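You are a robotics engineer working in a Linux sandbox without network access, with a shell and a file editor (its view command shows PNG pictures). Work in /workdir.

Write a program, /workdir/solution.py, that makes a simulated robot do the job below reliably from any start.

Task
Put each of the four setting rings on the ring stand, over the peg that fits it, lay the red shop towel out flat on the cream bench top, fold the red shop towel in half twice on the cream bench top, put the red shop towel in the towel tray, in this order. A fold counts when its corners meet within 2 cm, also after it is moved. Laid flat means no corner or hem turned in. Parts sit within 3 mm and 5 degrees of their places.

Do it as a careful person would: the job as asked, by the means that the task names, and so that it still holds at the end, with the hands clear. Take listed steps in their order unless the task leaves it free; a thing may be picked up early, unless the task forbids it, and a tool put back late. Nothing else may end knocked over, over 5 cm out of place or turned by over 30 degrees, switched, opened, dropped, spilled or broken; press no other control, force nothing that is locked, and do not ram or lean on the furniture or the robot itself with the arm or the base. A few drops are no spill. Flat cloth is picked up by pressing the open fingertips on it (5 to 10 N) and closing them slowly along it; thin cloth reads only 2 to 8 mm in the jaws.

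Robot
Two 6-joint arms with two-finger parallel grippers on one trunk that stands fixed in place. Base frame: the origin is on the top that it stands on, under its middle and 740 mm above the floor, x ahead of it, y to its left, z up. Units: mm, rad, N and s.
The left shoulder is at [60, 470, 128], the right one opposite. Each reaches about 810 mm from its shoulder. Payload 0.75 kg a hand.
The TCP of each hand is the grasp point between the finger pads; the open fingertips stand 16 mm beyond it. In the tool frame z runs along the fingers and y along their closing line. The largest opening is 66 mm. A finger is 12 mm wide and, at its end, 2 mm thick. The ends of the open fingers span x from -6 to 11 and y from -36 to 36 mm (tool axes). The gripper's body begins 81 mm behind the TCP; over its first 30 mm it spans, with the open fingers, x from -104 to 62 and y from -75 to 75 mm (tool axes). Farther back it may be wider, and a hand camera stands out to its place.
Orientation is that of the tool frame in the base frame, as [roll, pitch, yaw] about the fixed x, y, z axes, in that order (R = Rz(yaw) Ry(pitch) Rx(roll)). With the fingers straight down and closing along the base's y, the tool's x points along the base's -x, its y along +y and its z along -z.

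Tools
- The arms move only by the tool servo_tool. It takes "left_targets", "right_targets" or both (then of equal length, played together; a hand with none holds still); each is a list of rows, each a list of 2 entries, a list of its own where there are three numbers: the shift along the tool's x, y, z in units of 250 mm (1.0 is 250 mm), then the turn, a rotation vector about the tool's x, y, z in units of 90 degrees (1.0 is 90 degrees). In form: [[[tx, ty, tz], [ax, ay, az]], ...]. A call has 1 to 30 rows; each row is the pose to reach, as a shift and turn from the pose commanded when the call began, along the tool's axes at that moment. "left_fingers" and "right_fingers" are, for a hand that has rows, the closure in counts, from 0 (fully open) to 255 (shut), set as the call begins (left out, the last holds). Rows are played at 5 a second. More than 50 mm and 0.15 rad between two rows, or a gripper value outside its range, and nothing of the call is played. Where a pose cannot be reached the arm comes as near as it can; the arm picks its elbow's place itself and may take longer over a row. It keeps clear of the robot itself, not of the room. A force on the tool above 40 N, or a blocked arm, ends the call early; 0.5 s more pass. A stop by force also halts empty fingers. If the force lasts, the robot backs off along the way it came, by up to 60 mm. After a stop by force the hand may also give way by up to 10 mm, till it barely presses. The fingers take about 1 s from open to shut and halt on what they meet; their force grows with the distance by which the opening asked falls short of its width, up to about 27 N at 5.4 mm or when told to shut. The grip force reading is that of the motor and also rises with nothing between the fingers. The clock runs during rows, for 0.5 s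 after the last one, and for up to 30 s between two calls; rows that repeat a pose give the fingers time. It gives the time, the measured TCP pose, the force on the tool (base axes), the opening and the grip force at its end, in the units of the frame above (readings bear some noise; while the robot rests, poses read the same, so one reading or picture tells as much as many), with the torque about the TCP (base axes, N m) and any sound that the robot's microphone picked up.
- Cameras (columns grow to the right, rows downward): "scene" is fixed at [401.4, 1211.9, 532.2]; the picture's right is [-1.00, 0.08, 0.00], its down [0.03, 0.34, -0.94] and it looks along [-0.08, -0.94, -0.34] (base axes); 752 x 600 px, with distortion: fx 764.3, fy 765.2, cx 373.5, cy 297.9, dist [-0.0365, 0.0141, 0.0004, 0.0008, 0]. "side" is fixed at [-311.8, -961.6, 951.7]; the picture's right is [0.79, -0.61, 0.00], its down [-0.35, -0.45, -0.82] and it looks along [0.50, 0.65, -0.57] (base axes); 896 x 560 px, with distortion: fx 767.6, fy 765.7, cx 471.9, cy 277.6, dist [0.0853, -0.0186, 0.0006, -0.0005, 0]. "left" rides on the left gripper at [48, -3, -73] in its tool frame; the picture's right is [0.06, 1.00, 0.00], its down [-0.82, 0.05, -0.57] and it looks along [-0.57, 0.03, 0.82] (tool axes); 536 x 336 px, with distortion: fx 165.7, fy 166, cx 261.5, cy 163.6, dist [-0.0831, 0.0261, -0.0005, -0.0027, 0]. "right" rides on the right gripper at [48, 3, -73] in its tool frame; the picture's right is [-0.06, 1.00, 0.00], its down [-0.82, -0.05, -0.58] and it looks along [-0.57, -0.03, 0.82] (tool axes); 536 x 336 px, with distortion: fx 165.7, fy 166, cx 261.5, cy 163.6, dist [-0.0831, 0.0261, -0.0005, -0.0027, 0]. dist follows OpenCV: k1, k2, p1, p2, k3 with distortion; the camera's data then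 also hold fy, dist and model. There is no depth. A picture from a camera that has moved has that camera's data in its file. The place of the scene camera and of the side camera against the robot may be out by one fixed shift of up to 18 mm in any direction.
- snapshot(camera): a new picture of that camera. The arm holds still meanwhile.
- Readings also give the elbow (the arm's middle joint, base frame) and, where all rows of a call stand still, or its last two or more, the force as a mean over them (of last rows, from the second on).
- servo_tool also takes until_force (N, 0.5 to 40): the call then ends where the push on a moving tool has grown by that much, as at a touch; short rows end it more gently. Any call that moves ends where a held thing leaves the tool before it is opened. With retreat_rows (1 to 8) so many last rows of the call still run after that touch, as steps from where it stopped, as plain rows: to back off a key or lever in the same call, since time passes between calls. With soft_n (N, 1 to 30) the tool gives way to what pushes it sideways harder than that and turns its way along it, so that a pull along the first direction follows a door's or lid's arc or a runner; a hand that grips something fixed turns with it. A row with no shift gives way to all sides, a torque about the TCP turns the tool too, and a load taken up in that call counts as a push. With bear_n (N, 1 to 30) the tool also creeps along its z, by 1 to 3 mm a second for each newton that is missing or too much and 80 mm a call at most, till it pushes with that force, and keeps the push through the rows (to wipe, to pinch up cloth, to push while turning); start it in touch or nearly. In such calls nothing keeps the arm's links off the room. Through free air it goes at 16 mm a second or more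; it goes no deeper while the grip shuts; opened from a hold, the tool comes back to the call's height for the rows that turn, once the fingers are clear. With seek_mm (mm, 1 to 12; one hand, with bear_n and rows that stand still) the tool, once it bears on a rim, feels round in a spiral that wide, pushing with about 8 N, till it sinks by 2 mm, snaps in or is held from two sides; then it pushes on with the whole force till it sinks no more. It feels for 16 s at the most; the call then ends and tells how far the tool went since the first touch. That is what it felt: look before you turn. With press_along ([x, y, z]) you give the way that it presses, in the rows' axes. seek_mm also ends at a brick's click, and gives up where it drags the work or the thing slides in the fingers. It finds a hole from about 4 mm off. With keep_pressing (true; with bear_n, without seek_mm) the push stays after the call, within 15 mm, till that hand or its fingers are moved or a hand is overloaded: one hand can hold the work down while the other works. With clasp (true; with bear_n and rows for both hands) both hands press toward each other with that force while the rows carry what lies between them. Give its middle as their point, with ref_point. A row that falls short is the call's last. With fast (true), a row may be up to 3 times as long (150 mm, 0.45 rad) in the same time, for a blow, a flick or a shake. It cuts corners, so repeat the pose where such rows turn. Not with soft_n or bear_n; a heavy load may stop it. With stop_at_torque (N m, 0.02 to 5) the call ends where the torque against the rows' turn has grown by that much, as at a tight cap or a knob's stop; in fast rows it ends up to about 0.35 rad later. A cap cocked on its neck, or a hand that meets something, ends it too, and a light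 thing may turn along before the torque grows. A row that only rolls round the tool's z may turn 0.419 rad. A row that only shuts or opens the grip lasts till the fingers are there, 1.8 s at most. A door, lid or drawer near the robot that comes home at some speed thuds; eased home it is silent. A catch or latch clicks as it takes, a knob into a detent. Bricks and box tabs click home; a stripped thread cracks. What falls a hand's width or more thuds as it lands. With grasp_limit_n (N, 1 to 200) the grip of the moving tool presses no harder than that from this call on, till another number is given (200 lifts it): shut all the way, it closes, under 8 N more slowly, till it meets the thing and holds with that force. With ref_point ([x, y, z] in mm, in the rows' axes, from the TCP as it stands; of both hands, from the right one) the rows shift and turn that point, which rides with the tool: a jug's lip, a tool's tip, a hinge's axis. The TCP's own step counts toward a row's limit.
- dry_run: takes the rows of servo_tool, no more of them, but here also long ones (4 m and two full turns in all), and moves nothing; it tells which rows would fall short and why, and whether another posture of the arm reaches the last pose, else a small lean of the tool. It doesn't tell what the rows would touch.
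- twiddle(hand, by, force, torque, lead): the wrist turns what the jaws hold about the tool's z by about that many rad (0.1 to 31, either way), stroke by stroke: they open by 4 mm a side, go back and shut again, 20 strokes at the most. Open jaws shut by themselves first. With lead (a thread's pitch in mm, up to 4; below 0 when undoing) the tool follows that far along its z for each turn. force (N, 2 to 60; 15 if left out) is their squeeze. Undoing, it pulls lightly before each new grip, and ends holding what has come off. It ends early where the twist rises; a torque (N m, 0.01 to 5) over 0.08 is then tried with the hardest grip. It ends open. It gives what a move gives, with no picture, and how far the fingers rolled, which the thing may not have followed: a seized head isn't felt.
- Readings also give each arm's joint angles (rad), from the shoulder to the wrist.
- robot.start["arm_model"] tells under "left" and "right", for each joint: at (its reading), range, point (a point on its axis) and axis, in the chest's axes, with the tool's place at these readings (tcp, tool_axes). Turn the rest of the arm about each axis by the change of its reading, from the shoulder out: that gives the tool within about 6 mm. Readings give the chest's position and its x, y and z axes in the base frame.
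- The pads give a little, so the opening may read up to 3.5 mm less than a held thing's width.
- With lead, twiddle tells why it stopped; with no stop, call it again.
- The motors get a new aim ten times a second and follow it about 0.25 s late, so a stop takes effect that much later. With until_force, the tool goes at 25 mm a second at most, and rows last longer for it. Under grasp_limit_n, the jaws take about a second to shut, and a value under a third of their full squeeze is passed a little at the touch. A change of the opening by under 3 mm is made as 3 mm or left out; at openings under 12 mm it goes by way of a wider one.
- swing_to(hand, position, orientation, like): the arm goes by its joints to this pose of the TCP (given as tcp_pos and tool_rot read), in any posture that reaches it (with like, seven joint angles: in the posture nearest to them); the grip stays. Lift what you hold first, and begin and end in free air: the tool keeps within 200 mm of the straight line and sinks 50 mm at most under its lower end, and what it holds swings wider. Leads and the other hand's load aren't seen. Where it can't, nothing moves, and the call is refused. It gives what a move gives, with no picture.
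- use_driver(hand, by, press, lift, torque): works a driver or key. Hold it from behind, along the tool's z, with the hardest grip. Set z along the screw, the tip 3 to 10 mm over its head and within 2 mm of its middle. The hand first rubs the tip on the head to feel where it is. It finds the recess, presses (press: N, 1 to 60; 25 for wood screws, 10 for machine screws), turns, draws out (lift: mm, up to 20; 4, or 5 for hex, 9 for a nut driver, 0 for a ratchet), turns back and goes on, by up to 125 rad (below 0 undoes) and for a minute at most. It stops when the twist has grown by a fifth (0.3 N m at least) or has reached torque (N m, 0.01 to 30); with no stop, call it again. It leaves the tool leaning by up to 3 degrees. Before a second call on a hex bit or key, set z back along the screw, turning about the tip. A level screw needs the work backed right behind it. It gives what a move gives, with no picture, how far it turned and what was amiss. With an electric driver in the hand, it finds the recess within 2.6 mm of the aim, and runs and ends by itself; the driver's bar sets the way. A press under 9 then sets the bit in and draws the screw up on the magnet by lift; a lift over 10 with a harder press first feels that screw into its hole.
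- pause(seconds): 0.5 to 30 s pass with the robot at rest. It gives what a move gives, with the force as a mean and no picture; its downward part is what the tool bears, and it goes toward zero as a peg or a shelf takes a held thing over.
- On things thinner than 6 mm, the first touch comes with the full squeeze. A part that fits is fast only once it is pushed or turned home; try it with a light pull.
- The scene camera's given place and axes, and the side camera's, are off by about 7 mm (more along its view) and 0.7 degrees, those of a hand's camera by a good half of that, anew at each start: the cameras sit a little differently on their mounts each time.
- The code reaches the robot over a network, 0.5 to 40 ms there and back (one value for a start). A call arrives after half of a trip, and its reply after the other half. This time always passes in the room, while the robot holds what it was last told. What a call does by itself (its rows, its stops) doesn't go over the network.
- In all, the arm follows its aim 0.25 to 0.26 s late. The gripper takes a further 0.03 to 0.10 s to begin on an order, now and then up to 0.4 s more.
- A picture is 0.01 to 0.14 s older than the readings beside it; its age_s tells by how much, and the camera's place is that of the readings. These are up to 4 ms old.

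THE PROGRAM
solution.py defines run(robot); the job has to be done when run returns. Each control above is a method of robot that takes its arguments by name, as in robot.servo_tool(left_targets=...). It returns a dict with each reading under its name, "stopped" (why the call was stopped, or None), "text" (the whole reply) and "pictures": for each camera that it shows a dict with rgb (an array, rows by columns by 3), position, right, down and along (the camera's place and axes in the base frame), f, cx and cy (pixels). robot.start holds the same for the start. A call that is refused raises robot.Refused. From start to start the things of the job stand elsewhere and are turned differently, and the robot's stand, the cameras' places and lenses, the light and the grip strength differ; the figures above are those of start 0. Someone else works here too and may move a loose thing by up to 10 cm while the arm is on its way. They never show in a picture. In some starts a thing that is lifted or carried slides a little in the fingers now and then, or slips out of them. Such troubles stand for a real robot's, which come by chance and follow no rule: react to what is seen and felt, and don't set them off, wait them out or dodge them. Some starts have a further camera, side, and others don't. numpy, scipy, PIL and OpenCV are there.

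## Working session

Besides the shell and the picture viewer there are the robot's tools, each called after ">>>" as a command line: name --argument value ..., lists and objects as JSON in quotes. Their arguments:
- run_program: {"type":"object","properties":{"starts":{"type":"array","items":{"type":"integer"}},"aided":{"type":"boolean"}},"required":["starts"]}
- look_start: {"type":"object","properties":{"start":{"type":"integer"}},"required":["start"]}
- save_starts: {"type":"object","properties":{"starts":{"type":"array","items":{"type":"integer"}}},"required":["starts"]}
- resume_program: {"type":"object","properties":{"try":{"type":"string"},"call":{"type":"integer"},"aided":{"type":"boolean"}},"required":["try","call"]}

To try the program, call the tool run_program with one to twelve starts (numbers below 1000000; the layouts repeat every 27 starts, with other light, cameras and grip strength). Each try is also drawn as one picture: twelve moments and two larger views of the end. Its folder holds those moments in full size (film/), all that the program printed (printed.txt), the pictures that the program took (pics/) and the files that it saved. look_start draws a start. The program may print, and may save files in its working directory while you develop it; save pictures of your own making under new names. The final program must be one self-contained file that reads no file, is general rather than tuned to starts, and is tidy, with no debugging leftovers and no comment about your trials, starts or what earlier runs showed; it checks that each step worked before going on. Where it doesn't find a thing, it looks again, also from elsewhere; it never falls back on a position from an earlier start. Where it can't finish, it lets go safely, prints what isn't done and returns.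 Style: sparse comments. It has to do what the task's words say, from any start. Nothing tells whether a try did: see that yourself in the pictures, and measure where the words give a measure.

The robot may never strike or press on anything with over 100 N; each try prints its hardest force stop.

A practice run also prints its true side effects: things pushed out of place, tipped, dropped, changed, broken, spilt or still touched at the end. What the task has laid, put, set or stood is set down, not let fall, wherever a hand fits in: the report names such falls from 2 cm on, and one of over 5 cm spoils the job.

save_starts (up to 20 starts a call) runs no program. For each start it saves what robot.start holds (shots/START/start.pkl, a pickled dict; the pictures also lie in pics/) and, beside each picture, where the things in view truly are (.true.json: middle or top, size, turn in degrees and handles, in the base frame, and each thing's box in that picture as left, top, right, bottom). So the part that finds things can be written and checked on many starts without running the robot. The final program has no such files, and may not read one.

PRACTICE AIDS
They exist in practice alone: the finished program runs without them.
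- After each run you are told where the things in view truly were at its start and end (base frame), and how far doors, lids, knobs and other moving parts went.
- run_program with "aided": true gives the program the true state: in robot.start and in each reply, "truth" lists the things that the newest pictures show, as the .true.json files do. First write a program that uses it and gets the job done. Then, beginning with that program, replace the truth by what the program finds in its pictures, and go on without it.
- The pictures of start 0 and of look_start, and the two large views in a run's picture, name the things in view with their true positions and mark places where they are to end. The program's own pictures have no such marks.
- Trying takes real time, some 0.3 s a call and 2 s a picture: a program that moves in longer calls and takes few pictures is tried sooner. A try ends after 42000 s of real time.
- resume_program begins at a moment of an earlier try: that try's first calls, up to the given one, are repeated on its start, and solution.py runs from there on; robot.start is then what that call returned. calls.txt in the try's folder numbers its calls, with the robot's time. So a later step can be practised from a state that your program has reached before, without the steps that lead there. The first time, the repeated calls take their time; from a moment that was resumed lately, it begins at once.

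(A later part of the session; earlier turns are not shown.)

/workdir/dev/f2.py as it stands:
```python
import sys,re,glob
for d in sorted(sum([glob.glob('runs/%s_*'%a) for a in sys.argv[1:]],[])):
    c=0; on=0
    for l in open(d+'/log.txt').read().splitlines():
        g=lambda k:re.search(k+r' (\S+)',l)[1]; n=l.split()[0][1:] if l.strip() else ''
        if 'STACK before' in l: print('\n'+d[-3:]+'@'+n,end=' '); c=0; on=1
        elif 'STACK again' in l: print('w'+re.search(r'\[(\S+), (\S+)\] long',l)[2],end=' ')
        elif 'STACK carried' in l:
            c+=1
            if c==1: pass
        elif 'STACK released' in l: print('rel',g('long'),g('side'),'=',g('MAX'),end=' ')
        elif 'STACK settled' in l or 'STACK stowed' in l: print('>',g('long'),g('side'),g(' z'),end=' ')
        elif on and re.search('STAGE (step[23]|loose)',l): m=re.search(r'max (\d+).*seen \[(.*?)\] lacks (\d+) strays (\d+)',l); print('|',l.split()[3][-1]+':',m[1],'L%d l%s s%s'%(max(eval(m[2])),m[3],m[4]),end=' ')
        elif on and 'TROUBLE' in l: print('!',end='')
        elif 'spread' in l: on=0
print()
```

>>> run_program --starts '[631,634,642,658,661,669,685,688,696,712,715,723]' --aided true

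```text
start 631: the program ran to its end; ended at 966 s after 563 calls; force stops 0; side effects: none; picture: runs/159_start631/film.png
truly, at the start (base frame, mm): ring stand middle [523.0, 306.0, 21.0], turned 7.0 degrees; tiny setting ring middle [628.0, -235.0, 8.0], turned -108.0 degrees; small setting ring middle [564.0, -315.0, 8.0], turned 28.0 degrees; middle setting ring middle [498.0, -215.0, 8.0], turned 88.0 degrees; large setting ring middle [581.0, -113.0, 8.0], turned 62.0 degrees; red shop towel middle [303.0, 429.0, 20.0], its own corners [[286.0, 425.0, 1.0], [237.0, 378.0, 16.0], [253.0, 390.0, 19.0], [338.0, 532.0, 1.0]], 22% lying open; cream bench top top [335.0, 30.0, 0.0], turned -90.0 degrees; towel tray top [320.0, -320.0, 4.0], turned -90.0 degrees; towel tray middle [320.0, -320.0, 15.0], turned -90.0 degrees
truly, at the end (base frame, mm): ring stand middle [523.0, 306.0, 21.0], turned 7.0 degrees; tiny setting ring middle [628.0, -235.0, 8.0], turned -108.0 degrees; small setting ring middle [564.0, -315.0, 8.0], turned 28.0 degrees; middle setting ring middle [498.0, -215.0, 8.0], turned 88.0 degrees; large setting ring middle [581.0, -113.0, 8.0], turned 62.0 degrees; red shop towel middle [403.0, 35.0, 6.0], its own corners [[453.0, 243.0, 8.0], [321.0, 28.0, 5.0], [451.0, -133.0, 1.0], [270.0, 76.0, 6.0]], 50% lying open; cream bench top top [335.0, 30.0, 0.0], turned -90.0 degrees; towel tray top [320.0, -320.0, 4.0], turned -90.0 degrees; towel tray middle [320.0, -320.0, 15.0], turned -90.0 degrees

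start 634: the program ran to its end; ended at 981 s after 633 calls; force stops 0; side effects: none; picture: runs/159_start634/film.png
truly, at the start (base frame, mm): ring stand middle [579.0, 304.0, 21.0], turned -146.0 degrees; tiny setting ring middle [404.0, -546.0, 8.0], turned -106.0 degrees; small setting ring middle [540.0, -369.0, 8.0], turned -37.0 degrees; middle setting ring middle [526.0, -223.0, 8.0], turned -151.0 degrees; large setting ring middle [652.0, -296.0, 8.0], turned -109.0 degrees; red shop towel middle [265.0, 337.0, 17.0], its own corners [[238.0, 333.0, 1.0], [201.0, 272.0, 7.0], [188.0, 291.0, 29.0], [381.0, 425.0, 1.0]], 24% lying open; cream bench top top [335.0, 30.0, 0.0], turned -90.0 degrees; towel tray top [320.0, -320.0, 4.0], turned -90.0 degrees; towel tray middle [320.0, -320.0, 15.0], turned -90.0 degrees
truly, at the end (base frame, mm): ring stand middle [579.0, 304.0, 21.0], turned -146.0 degrees; tiny setting ring middle [404.0, -546.0, 8.0], turned -106.0 degrees; small setting ring middle [540.0, -369.0, 8.0], turned -37.0 degrees; middle setting ring middle [526.0, -223.0, 8.0], turned -151.0 degrees; large setting ring middle [652.0, -296.0, 8.0], turned -109.0 degrees; red shop towel middle [270.0, 20.0, 2.0], its own corners [[135.0, 195.0, 1.0], [424.0, 154.0, 22.0], [408.0, -152.0, 10.0], [99.0, -113.0, 6.0]], 96% lying open; cream bench top top [335.0, 30.0, 0.0], turned -90.0 degrees; towel tray top [320.0, -320.0, 4.0], turned -90.0 degrees; towel tray middle [320.0, -320.0, 15.0], turned -90.0 degrees

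start 642: the program ran to its end; ended at 902 s after 579 calls; force stops 0; side effects: none; picture: runs/159_start642/film.png
truly, at the start (base frame, mm): ring stand middle [521.0, 284.0, 21.0], turned -60.0 degrees; tiny setting ring middle [607.0, 20.0, 8.0], turned -121.0 degrees; small setting ring middle [561.0, -173.0, 8.0], turned 176.0 degrees; middle setting ring middle [539.0, -287.0, 8.0], turned 64.0 degrees; large setting ring middle [554.0, -81.0, 8.0], turned -105.0 degrees; red shop towel middle [285.0, 348.0, 17.0], its own corners [[265.0, 345.0, 1.0], [212.0, 300.0, 18.0], [229.0, 296.0, 18.0], [356.0, 419.0, 1.0]], 26% lying open; cream bench top top [335.0, 30.0, 0.0], turned -90.0 degrees; towel tray top [320.0, -320.0, 4.0], turned -90.0 degrees; towel tray middle [320.0, -320.0, 15.0], turned -90.0 degrees
truly, at the end (base frame, mm): ring stand middle [535.0, 288.0, 21.0], turned -54.0 degrees; tiny setting ring middle [607.0, 20.0, 8.0], turned -121.0 degrees; small setting ring middle [561.0, -173.0, 8.0], turned 176.0 degrees; middle setting ring middle [539.0, -287.0, 8.0], turned 64.0 degrees; large setting ring middle [595.0, -70.0, 8.0], turned -99.0 degrees; red shop towel middle [421.0, 34.0, 3.0], its own corners [[296.0, -149.0, 1.0], [518.0, -95.0, 1.0], [545.0, 206.0, 16.0], [253.0, 158.0, 1.0]], 89% lying open; cream bench top top [335.0, 30.0, 0.0], turned -90.0 degrees; towel tray top [320.0, -320.0, 4.0], turned -90.0 degrees; towel tray middle [320.0, -320.0, 15.0], turned -90.0 degrees

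start 658: the program ran to its end; ended at 981 s after 605 calls; force stops 0; side effects: none; picture: runs/159_start658/film.png
truly, at the start (base frame, mm): ring stand middle [523.0, 306.0, 21.0], turned 7.0 degrees; tiny setting ring middle [628.0, -235.0, 8.0], turned -108.0 degrees; small setting ring middle [564.0, -315.0, 8.0], turned 28.0 degrees; middle setting ring middle [498.0, -215.0, 8.0], turned 88.0 degrees; large setting ring middle [581.0, -113.0, 8.0], turned 62.0 degrees; red shop towel middle [303.0, 429.0, 20.0], its own corners [[286.0, 424.0, 1.0], [237.0, 378.0, 16.0], [253.0, 390.0, 19.0], [338.0, 532.0, 1.0]], 22% lying open; cream bench top top [335.0, 30.0, 0.0], turned -90.0 degrees; towel tray top [320.0, -320.0, 4.0], turned -90.0 degrees; towel tray middle [320.0, -320.0, 15.0], turned -90.0 degrees
truly, at the end (base frame, mm): ring stand middle [523.0, 306.0, 21.0], turned 7.0 degrees; tiny setting ring middle [628.0, -235.0, 8.0], turned -108.0 degrees; small setting ring middle [564.0, -315.0, 8.0], turned 28.0 degrees; middle setting ring middle [498.0, -215.0, 8.0], turned 88.0 degrees; large setting ring middle [581.0, -113.0, 8.0], turned 62.0 degrees; red shop towel middle [442.0, -28.0, 14.0], its own corners [[411.0, 55.0, 3.0], [322.0, 30.0, 6.0], [321.0, -96.0, 4.0], [474.0, -20.0, 6.0]], 28% lying open; cream bench top top [335.0, 30.0, 0.0], turned -90.0 degrees; towel tray top [320.0, -320.0, 4.0], turned -90.0 degrees; towel tray middle [320.0, -320.0, 15.0], turned -90.0 degrees

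start 661: the program ran to its end; ended at 825 s after 560 calls; force stops 0; side effects: none; picture: runs/159_start661/film.png
truly, at the start (base frame, mm): ring stand middle [579.0, 304.0, 21.0], turned -146.0 degrees; tiny setting ring middle [404.0, -546.0, 8.0], turned -106.0 degrees; small setting ring middle [540.0, -369.0, 8.0], turned -37.0 degrees; middle setting ring middle [526.0, -223.0, 8.0], turned -151.0 degrees; large setting ring middle [652.0, -296.0, 8.0], turned -109.0 degrees; red shop towel middle [265.0, 337.0, 17.0], its own corners [[238.0, 333.0, 1.0], [201.0, 272.0, 7.0], [188.0, 291.0, 29.0], [381.0, 425.0, 1.0]], 24% lying open; cream bench top top [335.0, 30.0, 0.0], turned -90.0 degrees; towel tray top [320.0, -320.0, 4.0], turned -90.0 degrees; towel tray middle [320.0, -320.0, 15.0], turned -90.0 degrees
truly, at the end (base frame, mm): ring stand middle [579.0, 304.0, 21.0], turned -146.0 degrees; tiny setting ring middle [404.0, -546.0, 8.0], turned -106.0 degrees; small setting ring middle [540.0, -369.0, 8.0], turned -37.0 degrees; middle setting ring middle [526.0, -223.0, 8.0], turned -151.0 degrees; large setting ring middle [652.0, -296.0, 8.0], turned -109.0 degrees; red shop towel middle [320.0, -336.0, 8.0], its own corners [[248.0, -260.0, 13.0], [249.0, -265.0, 5.0], [248.0, -262.0, 7.0], [244.0, -258.0, 8.0]], 26% lying open; cream bench top top [335.0, 30.0, 0.0], turned -90.0 degrees; towel tray top [320.0, -320.0, 4.0], turned -90.0 degrees; towel tray middle [320.0, -320.0, 15.0], turned -90.0 degrees

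start 669: the program ran to its end; ended at 896 s after 581 calls; force stops 0; side effects: none; picture: runs/159_start669/film.png
truly, at the start (base frame, mm): ring stand middle [521.0, 284.0, 21.0], turned -60.0 degrees; tiny setting ring middle [607.0, 20.0, 8.0], turned -121.0 degrees; small setting ring middle [561.0, -173.0, 8.0], turned 176.0 degrees; middle setting ring middle [539.0, -286.0, 8.0], turned 64.0 degrees; large setting ring middle [554.0, -81.0, 8.0], turned -105.0 degrees; red shop towel middle [285.0, 348.0, 17.0], its own corners [[264.0, 345.0, 1.0], [212.0, 300.0, 18.0], [229.0, 296.0, 18.0], [356.0, 419.0, 1.0]], 26% lying open; cream bench top top [335.0, 30.0, 0.0], turned -90.0 degrees; towel tray top [320.0, -320.0, 4.0], turned -90.0 degrees; towel tray middle [320.0, -320.0, 15.0], turned -90.0 degrees
truly, at the end (base frame, mm): ring stand middle [521.0, 284.0, 21.0], turned -60.0 degrees; tiny setting ring middle [607.0, 20.0, 8.0], turned -121.0 degrees; small setting ring middle [561.0, -173.0, 8.0], turned 176.0 degrees; middle setting ring middle [539.0, -286.0, 8.0], turned 64.0 degrees; large setting ring middle [554.0, -81.0, 8.0], turned -105.0 degrees; red shop towel middle [318.0, -338.0, 9.0], its own corners [[240.0, -274.0, 5.0], [241.0, -265.0, 11.0], [244.0, -260.0, 11.0], [247.0, -262.0, 9.0]], 27% lying open; cream bench top top [335.0, 30.0, 0.0], turned -90.0 degrees; towel tray top [320.0, -320.0, 4.0], turned -90.0 degrees; towel tray middle [320.0, -320.0, 15.0], turned -90.0 degrees

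start 685: the program ran to its end; ended at 926 s after 565 calls; force stops 0; side effects: none; picture: runs/159_start685/film.png
truly, at the start (base frame, mm): ring stand middle [523.0, 306.0, 21.0], turned 7.0 degrees; tiny setting ring middle [628.0, -235.0, 8.0], turned -108.0 degrees; small setting ring middle [564.0, -315.0, 8.0], turned 28.0 degrees; middle setting ring middle [498.0, -215.0, 8.0], turned 88.0 degrees; large setting ring middle [581.0, -113.0, 8.0], turned 62.0 degrees; red shop towel middle [303.0, 429.0, 20.0], its own corners [[286.0, 424.0, 1.0], [237.0, 378.0, 16.0], [253.0, 390.0, 19.0], [338.0, 532.0, 1.0]], 22% lying open; cream bench top top [335.0, 30.0, 0.0], turned -90.0 degrees; towel tray top [320.0, -320.0, 4.0], turned -90.0 degrees; towel tray middle [320.0, -320.0, 15.0], turned -90.0 degrees
truly, at the end (base frame, mm): ring stand middle [611.0, 323.0, 21.0], turned 7.0 degrees; tiny setting ring middle [628.0, -235.0, 8.0], turned -108.0 degrees; small setting ring middle [564.0, -315.0, 8.0], turned 28.0 degrees; middle setting ring middle [498.0, -215.0, 8.0], turned 88.0 degrees; large setting ring middle [588.0, -113.0, 8.0], turned 62.0 degrees; red shop towel middle [255.0, 34.0, 3.0], its own corners [[364.0, -101.0, 5.0], [147.0, -109.0, 1.0], [82.0, 162.0, 1.0], [376.0, 202.0, 8.0]], 88% lying open; cream bench top top [335.0, 30.0, 0.0], turned -90.0 degrees; towel tray top [320.0, -320.0, 4.0], turned -90.0 degrees; towel tray middle [320.0, -320.0, 15.0], turned -90.0 degrees

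start 688: the program ran to its end; ended at 990 s after 636 calls; force stops 0; side effects: none; picture: runs/159_start688/film.png
truly, at the start (base frame, mm): ring stand middle [579.0, 304.0, 21.0], turned -146.0 degrees; tiny setting ring middle [404.0, -546.0, 8.0], turned -106.0 degrees; small setting ring middle [540.0, -369.0, 8.0], turned -37.0 degrees; middle setting ring middle [526.0, -223.0, 8.0], turned -151.0 degrees; large setting ring middle [652.0, -296.0, 8.0], turned -109.0 degrees; red shop towel middle [265.0, 337.0, 17.0], its own corners [[238.0, 333.0, 1.0], [201.0, 272.0, 7.0], [188.0, 291.0, 29.0], [381.0, 425.0, 1.0]], 24% lying open; cream bench top top [335.0, 30.0, 0.0], turned -90.0 degrees; towel tray top [320.0, -320.0, 4.0], turned -90.0 degrees; towel tray middle [320.0, -320.0, 15.0], turned -90.0 degrees
truly, at the end (base frame, mm): ring stand middle [579.0, 304.0, 21.0], turned -146.0 degrees; tiny setting ring middle [404.0, -546.0, 8.0], turned -106.0 degrees; small setting ring middle [540.0, -369.0, 8.0], turned -37.0 degrees; middle setting ring middle [526.0, -223.0, 8.0], turned -151.0 degrees; large setting ring middle [652.0, -296.0, 8.0], turned -109.0 degrees; red shop towel middle [322.0, -334.0, 8.0], its own corners [[251.0, -263.0, 5.0], [251.0, -258.0, 14.0], [245.0, -256.0, 8.0], [253.0, -254.0, 6.0]], 26% lying open; cream bench top top [335.0, 30.0, 0.0], turned -90.0 degrees; towel tray top [320.0, -320.0, 4.0], turned -90.0 degrees; towel tray middle [320.0, -320.0, 15.0], turned -90.0 degrees

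start 696: the program ran to its end; ended at 918 s after 632 calls; force stops 0; side effects: none; picture: runs/159_start696/film.png
truly, at the start (base frame, mm): ring stand middle [521.0, 284.0, 21.0], turned -60.0 degrees; tiny setting ring middle [607.0, 20.0, 8.0], turned -121.0 degrees; small setting ring middle [561.0, -173.0, 8.0], turned 176.0 degrees; middle setting ring middle [539.0, -287.0, 8.0], turned 64.0 degrees; large setting ring middle [554.0, -81.0, 8.0], turned -105.0 degrees; red shop towel middle [285.0, 348.0, 17.0], its own corners [[265.0, 345.0, 1.0], [212.0, 300.0, 18.0], [229.0, 296.0, 18.0], [356.0, 419.0, 1.0]], 26% lying open; cream bench top top [335.0, 30.0, 0.0], turned -90.0 degrees; towel tray top [320.0, -320.0, 4.0], turned -90.0 degrees; towel tray middle [320.0, -320.0, 15.0], turned -90.0 degrees
truly, at the end (base frame, mm): ring stand middle [537.0, 287.0, 21.0], turned -52.0 degrees; tiny setting ring middle [607.0, 20.0, 8.0], turned -121.0 degrees; small setting ring middle [561.0, -173.0, 8.0], turned 176.0 degrees; middle setting ring middle [539.0, -287.0, 8.0], turned 64.0 degrees; large setting ring middle [597.0, -84.0, 8.0], turned -114.0 degrees; red shop towel middle [283.0, 46.0, 2.0], its own corners [[138.0, -116.0, 12.0], [143.0, 186.0, 28.0], [433.0, 208.0, 7.0], [431.0, -97.0, 1.0]], 95% lying open; cream bench top top [335.0, 30.0, 0.0], turned -90.0 degrees; towel tray top [320.0, -320.0, 4.0], turned -90.0 degrees; towel tray middle [320.0, -320.0, 15.0], turned -90.0 degrees

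start 712: the program ran to its end; ended at 966 s after 602 calls; force stops 0; side effects: none; picture: runs/159_start712/film.png
truly, at the start (base frame, mm): ring stand middle [523.0, 306.0, 21.0], turned 7.0 degrees; tiny setting ring middle [628.0, -235.0, 8.0], turned -108.0 degrees; small setting ring middle [564.0, -315.0, 8.0], turned 28.0 degrees; middle setting ring middle [498.0, -215.0, 8.0], turned 88.0 degrees; large setting ring middle [581.0, -113.0, 8.0], turned 62.0 degrees; red shop towel middle [303.0, 429.0, 20.0], its own corners [[286.0, 424.0, 1.0], [237.0, 378.0, 16.0], [253.0, 390.0, 19.0], [338.0, 532.0, 1.0]], 22% lying open; cream bench top top [335.0, 30.0, 0.0], turned -90.0 degrees; towel tray top [320.0, -320.0, 4.0], turned -90.0 degrees; towel tray middle [320.0, -320.0, 15.0], turned -90.0 degrees
truly, at the end (base frame, mm): ring stand middle [523.0, 306.0, 21.0], turned 7.0 degrees; tiny setting ring middle [628.0, -235.0, 8.0], turned -108.0 degrees; small setting ring middle [564.0, -315.0, 8.0], turned 28.0 degrees; middle setting ring middle [498.0, -215.0, 8.0], turned 88.0 degrees; large setting ring middle [588.0, -113.0, 8.0], turned 62.0 degrees; red shop towel middle [393.0, 34.0, 5.0], its own corners [[467.0, 233.0, 5.0], [234.0, 46.0, 23.0], [431.0, -168.0, 7.0], [328.0, 29.0, 9.0]], 60% lying open; cream bench top top [335.0, 30.0, 0.0], turned -90.0 degrees; towel tray top [320.0, -320.0, 4.0], turned -90.0 degrees; towel tray middle [320.0, -320.0, 15.0], turned -90.0 degrees

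start 715: the program ran to its end; ended at 959 s after 579 calls; force stops 0; side effects: none; picture: runs/159_start715/film.png
truly, at the start (base frame, mm): ring stand middle [579.0, 304.0, 21.0], turned -146.0 degrees; tiny setting ring middle [404.0, -546.0, 8.0], turned -106.0 degrees; small setting ring middle [540.0, -369.0, 8.0], turned -37.0 degrees; middle setting ring middle [526.0, -223.0, 8.0], turned -151.0 degrees; large setting ring middle [652.0, -296.0, 8.0], turned -109.0 degrees; red shop towel middle [265.0, 337.0, 17.0], its own corners [[238.0, 333.0, 1.0], [201.0, 272.0, 7.0], [188.0, 291.0, 29.0], [381.0, 425.0, 1.0]], 24% lying open; cream bench top top [335.0, 30.0, 0.0], turned -90.0 degrees; towel tray top [320.0, -320.0, 4.0], turned -90.0 degrees; towel tray middle [320.0, -320.0, 15.0], turned -90.0 degrees
truly, at the end (base frame, mm): ring stand middle [579.0, 304.0, 21.0], turned -146.0 degrees; tiny setting ring middle [404.0, -546.0, 8.0], turned -106.0 degrees; small setting ring middle [540.0, -369.0, 8.0], turned -37.0 degrees; middle setting ring middle [526.0, -223.0, 8.0], turned -151.0 degrees; large setting ring middle [652.0, -296.0, 8.0], turned -109.0 degrees; red shop towel middle [447.0, 22.0, 9.0], its own corners [[380.0, 48.0, 1.0], [505.0, -124.0, 4.0], [292.0, -39.0, 4.0], [423.0, 165.0, 27.0]], 45% lying open; cream bench top top [335.0, 30.0, 0.0], turned -90.0 degrees; towel tray top [320.0, -320.0, 4.0], turned -90.0 degrees; towel tray middle [320.0, -320.0, 15.0], turned -90.0 degrees

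start 723: the program ran to its end; ended at 904 s after 662 calls; force stops 0; side effects: none; picture: runs/159_start723/film.png
truly, at the start (base frame, mm): ring stand middle [521.0, 284.0, 21.0], turned -60.0 degrees; tiny setting ring middle [607.0, 20.0, 8.0], turned -121.0 degrees; small setting ring middle [561.0, -173.0, 8.0], turned 176.0 degrees; middle setting ring middle [539.0, -287.0, 8.0], turned 64.0 degrees; large setting ring middle [554.0, -81.0, 8.0], turned -105.0 degrees; red shop towel middle [285.0, 348.0, 17.0], its own corners [[265.0, 345.0, 1.0], [212.0, 300.0, 18.0], [229.0, 296.0, 18.0], [356.0, 419.0, 1.0]], 26% lying open; cream bench top top [335.0, 30.0, 0.0], turned -90.0 degrees; towel tray top [320.0, -320.0, 4.0], turned -90.0 degrees; towel tray middle [320.0, -320.0, 15.0], turned -90.0 degrees
truly, at the end (base frame, mm): ring stand middle [538.0, 288.0, 21.0], turned -53.0 degrees; tiny setting ring middle [607.0, 20.0, 8.0], turned -121.0 degrees; small setting ring middle [561.0, -173.0, 8.0], turned 176.0 degrees; middle setting ring middle [539.0, -287.0, 8.0], turned 64.0 degrees; large setting ring middle [587.0, -71.0, 8.0], turned -93.0 degrees; red shop towel middle [270.0, 34.0, 2.0], its own corners [[427.0, 190.0, 3.0], [404.0, -112.0, 15.0], [184.0, -117.0, 7.0], [174.0, 182.0, 8.0]], 86% lying open; cream bench top top [335.0, 30.0, 0.0], turned -90.0 degrees; towel tray top [320.0, -320.0, 4.0], turned -90.0 degrees; towel tray middle [320.0, -320.0, 15.0], turned -90.0 degrees
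```

```bash
cd /workdir; python3 dev/seq.py 159; python3 dev/f2.py 159 | cut -c1-330
```

```text
159_start631 .23 | U139 .38 .55  | L172 t01 .46 | U196 .33 .55  | L231 t23 1.0 (.4 .6 .1 .3) |un255 cr 1.0 (.3 .2 .1 .3) |sq279 1.0 (.2 .2 .2 .3) FLAT .52 | STEP1@315 [4,7,7,4] .26 | LOOSE@341 [3,16,9,3] .25 | STEP2@354 [4,15,9,4] .27 | STEP3@370 [5,5,5,5] .26 | U442 .29 | U461 .24 redraw .33 | U502 .18 redraw .26 .33 | U541 .46 [563 966s] FAILED time
159_start634 .24 | U138 .25 redraw .35 .53  | L177 t23 .86  | L201 t01 .91 FLIP | L225 t23 .81  !miss .81  | L258 t01 1.0 (.3 B7/10/3 .2 .1) FLAT .52 | STEP1@298 [8,6,6,8] .26 | LOOSE@324 [13,5,7,5] .26 | STEP2@337 [14,6,7,6] | U345 .20 redraw .25 .53  | L384 t12 .69  | L408 t03 .92  | L432 t12 .98 (.3 A54/1/14 B9/15/6 A40/1/9) |un456 .98 (.3 A47/1/10 B10/15/5 A41/1/9) |un475 .98 (.2 A46/1/11 B10/15/6 A41/1/9) |un494 .98 (.3 A46/1/11 B9/15/6 A40/3/11) |un513 cr .97 (.3 A47/1/11 .-0 A43/2/13) FLIP | L546 t03 .85 (.4 A88/2/12 B35/18/6 B24/23/14) |un567 cr .87 (.4 A90/2/12 B40/22/7 B10/15/9) |un591 cr .88 (.4 A91/2/13 B41/22/5 .4)  | L624 t12 [633 981s] FAILED time
159_start642 .26 | U138 .31 .51  | L174 t12 .60  | L198 t03 .80  | L225 t23 1.0 (.2 .-1 .1 B6/14/7) |un246 cr 1.0 (.2 .-0 .2 .4) |sq270 1.0 (.1 .1 .1 .3) FLAT .52 | STEP1@306 [4,8,8,4] .27 | LOOSE@332 [9,4,25,4] .26 | STEP2@345 [9,4,25,4] | U353 .24 redraw .31 .51  | L392 t02 .48 | U415 .37 .60  | L450 t03 1.0 (.3 .2 .3 B15/17/9) |un474 !stopped in row 4 (lef 1.0 FLIP | L497 t12 .87 (B33/16/3 A34/1/9 B17/13/7 B32/24/8) |un513 cr .88 (B34/16/2 A35/1/11 B14/13/6 B33/22/9) |un537 cr .87 (B33/16/2 A32/1/11 B23/14/10 B35/21/10)  | L570 t03 [579 902s] FAILED time
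159_start658 .23 | U139 .40 .52 | U172 .48 .38 | U204 .43 .59  | L239 t03 1.0 (.4 .1 .2 .2) |sq260 1.0 (.4 .1 .2 .3) FLAT .52 | STEP1@296 [6,6,2,2] .26 | LOOSE@322 [4,15,6,4] .26 | STEP2@335 [2,13,8,2] .27 | STEP3@351 [3,8,6,3] .26 | U423 .23 | U440 .22 redraw .27 .60  | L479 t01 1.0 (.3 .2 .-1 .1) |sq500 1.0 (.4 .2 .1 .1) FLAT .52 | STEP1@536 [7,5,5,7] .25 | LOOSE@562 [6,6,15,7] .26 | STEP2@575 [6,6,10,10] .27 | STEP3@591 [6,6,10,10] | U599 [605 981s] FAILED time
159_start661 .24 | U138 .39 .61  | L172 t23 .87  !miss .89  | L211 t23 .94 (.2 .1 A27/1/3 .2) |sq235 .90 (.3 .1 A22/1/3 A14/1/4) FLIP | L261 t01 .83  | L280 t23 .96 (.-1 A16/1/2 .3 A72/1/16) |un304 .99 (.0 .2 .3 A66/1/14) FLIP | L335 t23 .84  !miss .81  | L368 t01 .94 (.3 .2 B19/4/5 A14/1/2) |sq392 .90 (.2 .2 A19/2/4 A24/1/2)  | L418 t23 1.0 (B14/6/4 A13/1/7 .2 .2) |un442 cr 1.0 (B11/6/4 .3 .2 .3) |sq469 1.0 (.4 .2 .3 .2) FLAT .53 | STEP1@505 [5,7,7,5] .26 | LOOSE@531 [7,12,7,7] .26 | STEP2@544 [7,12,7,7] .27 | STEP3@560 [6,4,4,6] [560 825s] END done
159_start669 .26 | U138 .38 .67  | L173 t23 1.0 (.-3 .2 .2 .3) |sq194 1.0 (.1 .2 .2 .3) FLAT .52 | STEP1@230 [9,4,4,9] !miss .52 | STEP1@244 [7,4,4,7] .26 | LOOSE@270 [11,12,12,11] .26 | STEP2@283 [10,11,11,10] .27 | STEP3@299 [5,9,8,5] .26 | U371 .18 | U389 .19 redraw .34 .78  | L428 t23 1.0 (.3 .1 .3 .6) |un449 cr 1.0 (.2 .1 .2 .6) |sq473 1.0 (.3 .2 .3 B11/6/6) |sq490 1.0 (.3 .1 .3 .5) FLAT .53 | STEP1@526 [4,6,6,4] .26 | LOOSE@552 [12,11,9,9] .26 | STEP2@565 [11,11,7,7] .28 | STEP3@581 [11,6,4,4] [581 896s] END done
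159_start685 .23 | U139 .38 .50  | L171 t02 .55  | L195 t03 1.0 (.3 .3 .-3 B5/10/4) |sq216 1.0 (.3 .4 .-1 .2) FLAT .53 | STEP1@252 [4,4,10,10] .26 | LOOSE@278 [6,6,13,13] .26 | STEP2@291 [7,7,10,15] | U299 .17 redraw .17 !the towel is out of r .18 | U325 .27 .60  !miss .59  | L373 t12 1.0 (.0 B14/12/9 .-0 B23/22/14) |un394 cr 1.0 (.-0 B15/12/9 .0 .4) |un418 cr 1.0 (.1 .5 .0 .4) |sq442 1.0 (.2 .4 .-0 .4) FLAT .52 | STEP1@478 [10,10,18,18] .26 | LOOSE@504 [14,9,9,13] .26 | STEP2@507 [14,9,9,13] | U515 .20 redraw .28 .68  | L556 t03 [565 926s] FAILED time
159_start688 .24 | U138 .30 .66  | L175 t23 1.0 (.-2 .2 .1 .4) |sq196 1.0 (.1 .2 .2 .4) FLAT .53 | STEP1@232 [9,6,6,9] !miss .52 | STEP1@246 [8,6,6,8] .26 | LOOSE@272 [5,11,9,5] .26 | STEP2@285 [5,11,9,5] .27 | STEP3@301 [5,7,7,5] .26 | U373 .31 | U390 .41 .52  | L424 t12 .71  | L448 t01 .89  | L472 t23 .88 FLIP | L496 t01 .88 (.2 .3 B24/7/2 B29/5/6)  | L524 t23 1.0 (.2 .3 .3 .1) |sq545 1.0 (.2 .2 .3 .1) FLAT .52 | STEP1@581 [4,9,9,4] .26 | LOOSE@607 [11,10,10,10] .26 | STEP2@620 [12,10,10,10] .27 | STEP3@636 [9,9,8,8] [636 990s] END done
159_start696 .26 | U138 .31 .47  | L172 t13 .46 | U196 .33 .61  | L228 t23 .87  | L252 t01 .93 FLIP | L276 t23 .89 (B16/17/4 A26/3/5 .2 .4)  !miss .87  | L315 t01 .98 (B4/12/7 B4/16/8 .2 A32/1/5) |un336 cr .99 (B5/11/7 .2 A15/1/2 A27/1/6) |un360 cr .98 (.2 .2 A14/1/2 A24/1/7) |un384 cr 1.0 (.2 .2 .2 B10/14/8) |sq408 1.0 (.2 .2 .2 B13/19/12) FLIP | L434 t23 1.0 (B9/15/4 B8/16/7 .5 .2)  | L459 t01 1.0 (B9/12/4 B5/12/4 .1 A28/1/11) |un483 !a corner of the towel 1.0 FLIP | L495 t23 .92 (B27/31/9 B24/12/3 .2 B33/14/15) |un514 cr .92 (B27/33/8 B24/12/3 .2 B18/15/11) |un538 cr .92 (B26/33/9 B24/12/3 .2 B17/14/10)  | L571 t01 1.0 (.2 .2 .2 B18/13/10) |un592 cr 1.0 (.2 .1 .2 B17/11/10) FLIP | L625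 t23 [632 918s] FAILED time
159_start712 .23 | U139 .39 .53  | L181 t01 .76  | L205 t23 .88  | L229 t01 1.0 (.2 .2 .1 B10/19/7) |un250 cr 1.0 (.2 .1 .1 .4) |sq274 1.0 (.2 .1 .0 .4) FLAT .53 | STEP1@310 [11,4,4,11] .26 | LOOSE@336 [7,8,8,7] .26 | STEP2@349 [8,9,8,10] .27 | STEP3@365 [8,7,7,11] .26 | U437 .31 | U455 .38 .59  | L489 t12 .89  | L513 t03 .84 FLIP | L537 t12 .89 (B8/13/4 A49/3/12 B33/5/3 B90/13/36) |un553 .90 (B2/13/4 A50/2/11 B33/5/3 B89/13/35) | U580 .42 [602 966s] FAILED time
159_start715 .24 | U138 .30 .59  | L174 t23 1.0 (.-3 .2 .1 .3) |sq195 1.0 (.-2 .2 .1 .2) FLAT .52 | STEP1@231 [8,5,5,8] .26 | LOOSE@257 [7,8,7,11] .26 | STEP2@270 [7,7,7,11] .27 | STEP3@349 [7,6,6,7] .26 | U421 .18 | U439 .17 redraw .33 | U480 .36 .42 | U515 .27 redraw .39 | U555 .33 [579 959s] FAILED time
159_start723 .26 | U138 .35 redraw .35 .65  | L178 t23 1.0 (.-1 A41/1/15 .2 .3) |un199 cr 1.0 (.-2 A31/1/11 .3 .3) |un223 cr 1.0 (.-1 A44/1/17 .2 .3) FLIP | L256 t01 .91 (.-0 B29/12/14 B42/25/3 B46/14/8) |un272 cr .90 (.1 B8/15/9 B42/26/3 B48/13/8) |un296 cr .90 (.1 B8/10/5 B43/26/3 B49/12/8)  | L329 t23 1.0 (A14/1/1 B18/9/7 B12/10/5 B3/11/3) |un353 !a corner of the towel 1.0 FLIP | L365 t01 .92 (.2 A16/1/5 B16/17/2 B26/11/3)  | L393 t23 1.0 (.-1 A26/1/9 .2 .2) |un414 cr 1.0 (.-0 A27/1/9 .2 .3) FLIP | L447 t01 .90 (.1 B18/15/10 B38/22/7 B40/15/10) |un463 cr .90 (.1 .4 B39/20/6 B40/18/10)  | L496 t23 1.0 (.1 B8/10/5 B12/9/6 B2/10/2) |un520 cr 1.0 (.2 B5/10/5 .2 B1/10/3) |sq544 !a corner of the towel 1.0 FLIP | L556 t01 .87 (.2 .3 B38/11/3 B37/14/2)  !miss .89  | L595 t23 1.0 (.1 A22/1/10 .2 .2) |un619 cr 1.0 (.2 A24/1/10 .1 .3) FLIP | L655 t01 [662 904s] FAILED time

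631@315 w3.8 rel [-6,-2,4,5] [11,-8,-1,-1] = 19 | e: 20 L155 l4 s3 > [-5,-2,4,4] [11,-8,-1,-1] [1,3,3,7] | 2: 19 L156 l4 s3 > [-2,-1,1,2] [2,-5,0,2] [5,8,9,14] | 3: 10 L162 l4 s3 
634@298 w3.6 rel [-7,-1,11,-2] [1,-1,2,-1] = 18 | e: 18 L165 l5 s4 > [-7,-1,12,-4] [0,-2,2,0] [1,3,5,8] | 2: 20 L171 l7 s4 
642@306 w3.8 rel [-13,-5,20,-1] [-3,-4,10,-3] = 35 | e: 35 L163 l19 s20 > [-14,-6,21,-2] [-2,-3,8,-2] [2,6,4,6] | 2: 36 L168 l19 s22 
658@296 w4.0 rel [-12,6,4,1] [-4,4,1,-1] = 20 | e: 20 L161 l7 s7 > [-12,7,6,-1] [-3,3,1,0] [1,1,2,7] | 2: 19 L160 l7 s4 > [-6,2,4,-1] [0,1,-1,1] [5,6,8,11] | 3: 10 L167 l5 s4 
658@536 w4.7 rel [-10,6,5,0] [5,2,-4,-4] = 17 | e: 18 L158 l7 s6 > [-8,7,7,-5] [4,2,-4,-2] [1,1,3,9] | 2: 17 L164 l8 s5 > [-9,8,8,-7] [1,4,-2,-2] [5,5,7,14] | 3: 18 L176 l7 s3 
661@505 w4.0 rel [-11,1,7,3] [1,2,-2,0] = 18 | e: 18 L159 l5 s4 > [-10,2,7,2] [1,2,-3,0] [1,1,3,8] | 2: 18 L159 l4 s4 > [-4,-1,3,1] [2,1,-3,1] [5,7,8,13] | 3: 9 L163 l4 s2 
669@230 !
669@244 w4.5 rel [-6,6,3,-2] [-3,-1,7,-3] = 13 | e: 19 L160 l8 s4 > [-6,5,4,-2] [-2,-2,6,-2] [1,3,15,12] | 2: 19 L161 l7 s3 > [-5,3,2,1] [-2,-2,5,0] [5,8,15,16] | 3: 14 L165 l4 s3 
669@526 w3.6 rel [-11,2,9,0] [-4,7,2,-5] = 21 | e: 21 L159 l8 s6 > [-10,3,8,-1] [-4,6,2,-4] [1,4,6,7] | 2: 20 L160 l7 s5 > [-9,3,5,0] [-3,4,1,-2] [5,9,11,11] | 3: 16 L167 l5 s4 
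685@252 w3.7 rel [-10,-6,10,6] [0,-5,7,-3] = 21 | e: 21 L163 l11 s15 > [-9,-5,10,3] [0,-5,8,-3] [1,3,1,9] | 2: 21 L164 l12 s16 
685@478 w3.8 rel [-9,11,2,-5] [1,2,3,-6] = 20 | e: 21 L164 l13 s22 | 2: 21 L164 l13 s21 
688@232 !
688@246 w4.2 rel [-9,2,4,3] [-5,-4,6,3] = 18 | e: 18 L159 l4 s4 > [-9,2,5,3] [-5,-4,6,4] [1,3,4,8] | 2: 18 L159 l4 s4 > [-7,0,4,3] [-4,-4,5,3] [5,7,8,12] | 3: 15 L163 l5 s3 
688@581 w3.5 rel [-6,6,1,0] [2,2,-6,1] = 12 | e: 12 L162 l7 s5 > [-7,5,1,0] [2,3,-6,1] [1,1,4,11] | 2: 12 L163 l7 s5 > [-5,4,2,0] [1,3,-5,1] [5,6,8,14] | 3: 10 L164 l5 s3 
712@310 w3.9 rel [-2,6,-1,-3] [3,4,-4,-3] = 11 | e: 15 L163 l8 s5 > [-2,7,-1,-4] [3,4,-4,-2] [2,3,6,15] | 2: 17 L163 l9 s6 > [-2,4,0,-2] [1,4,-4,0] [5,6,10,20] | 3: 15 L164 l4 s3 
715@231 w3.7 rel [-7,0,7,0] [1,-2,6,-4] = 15 | e: 15 L160 l7 s3 > [-6,0,6,0] [1,-3,6,-4] [1,3,4,10] | 2: 13 L162 l6 s4 > [-4,0,3,2] [1,-3,4,-1] [5,7,8,13] | 3: 10 L162 l2 s4 
```

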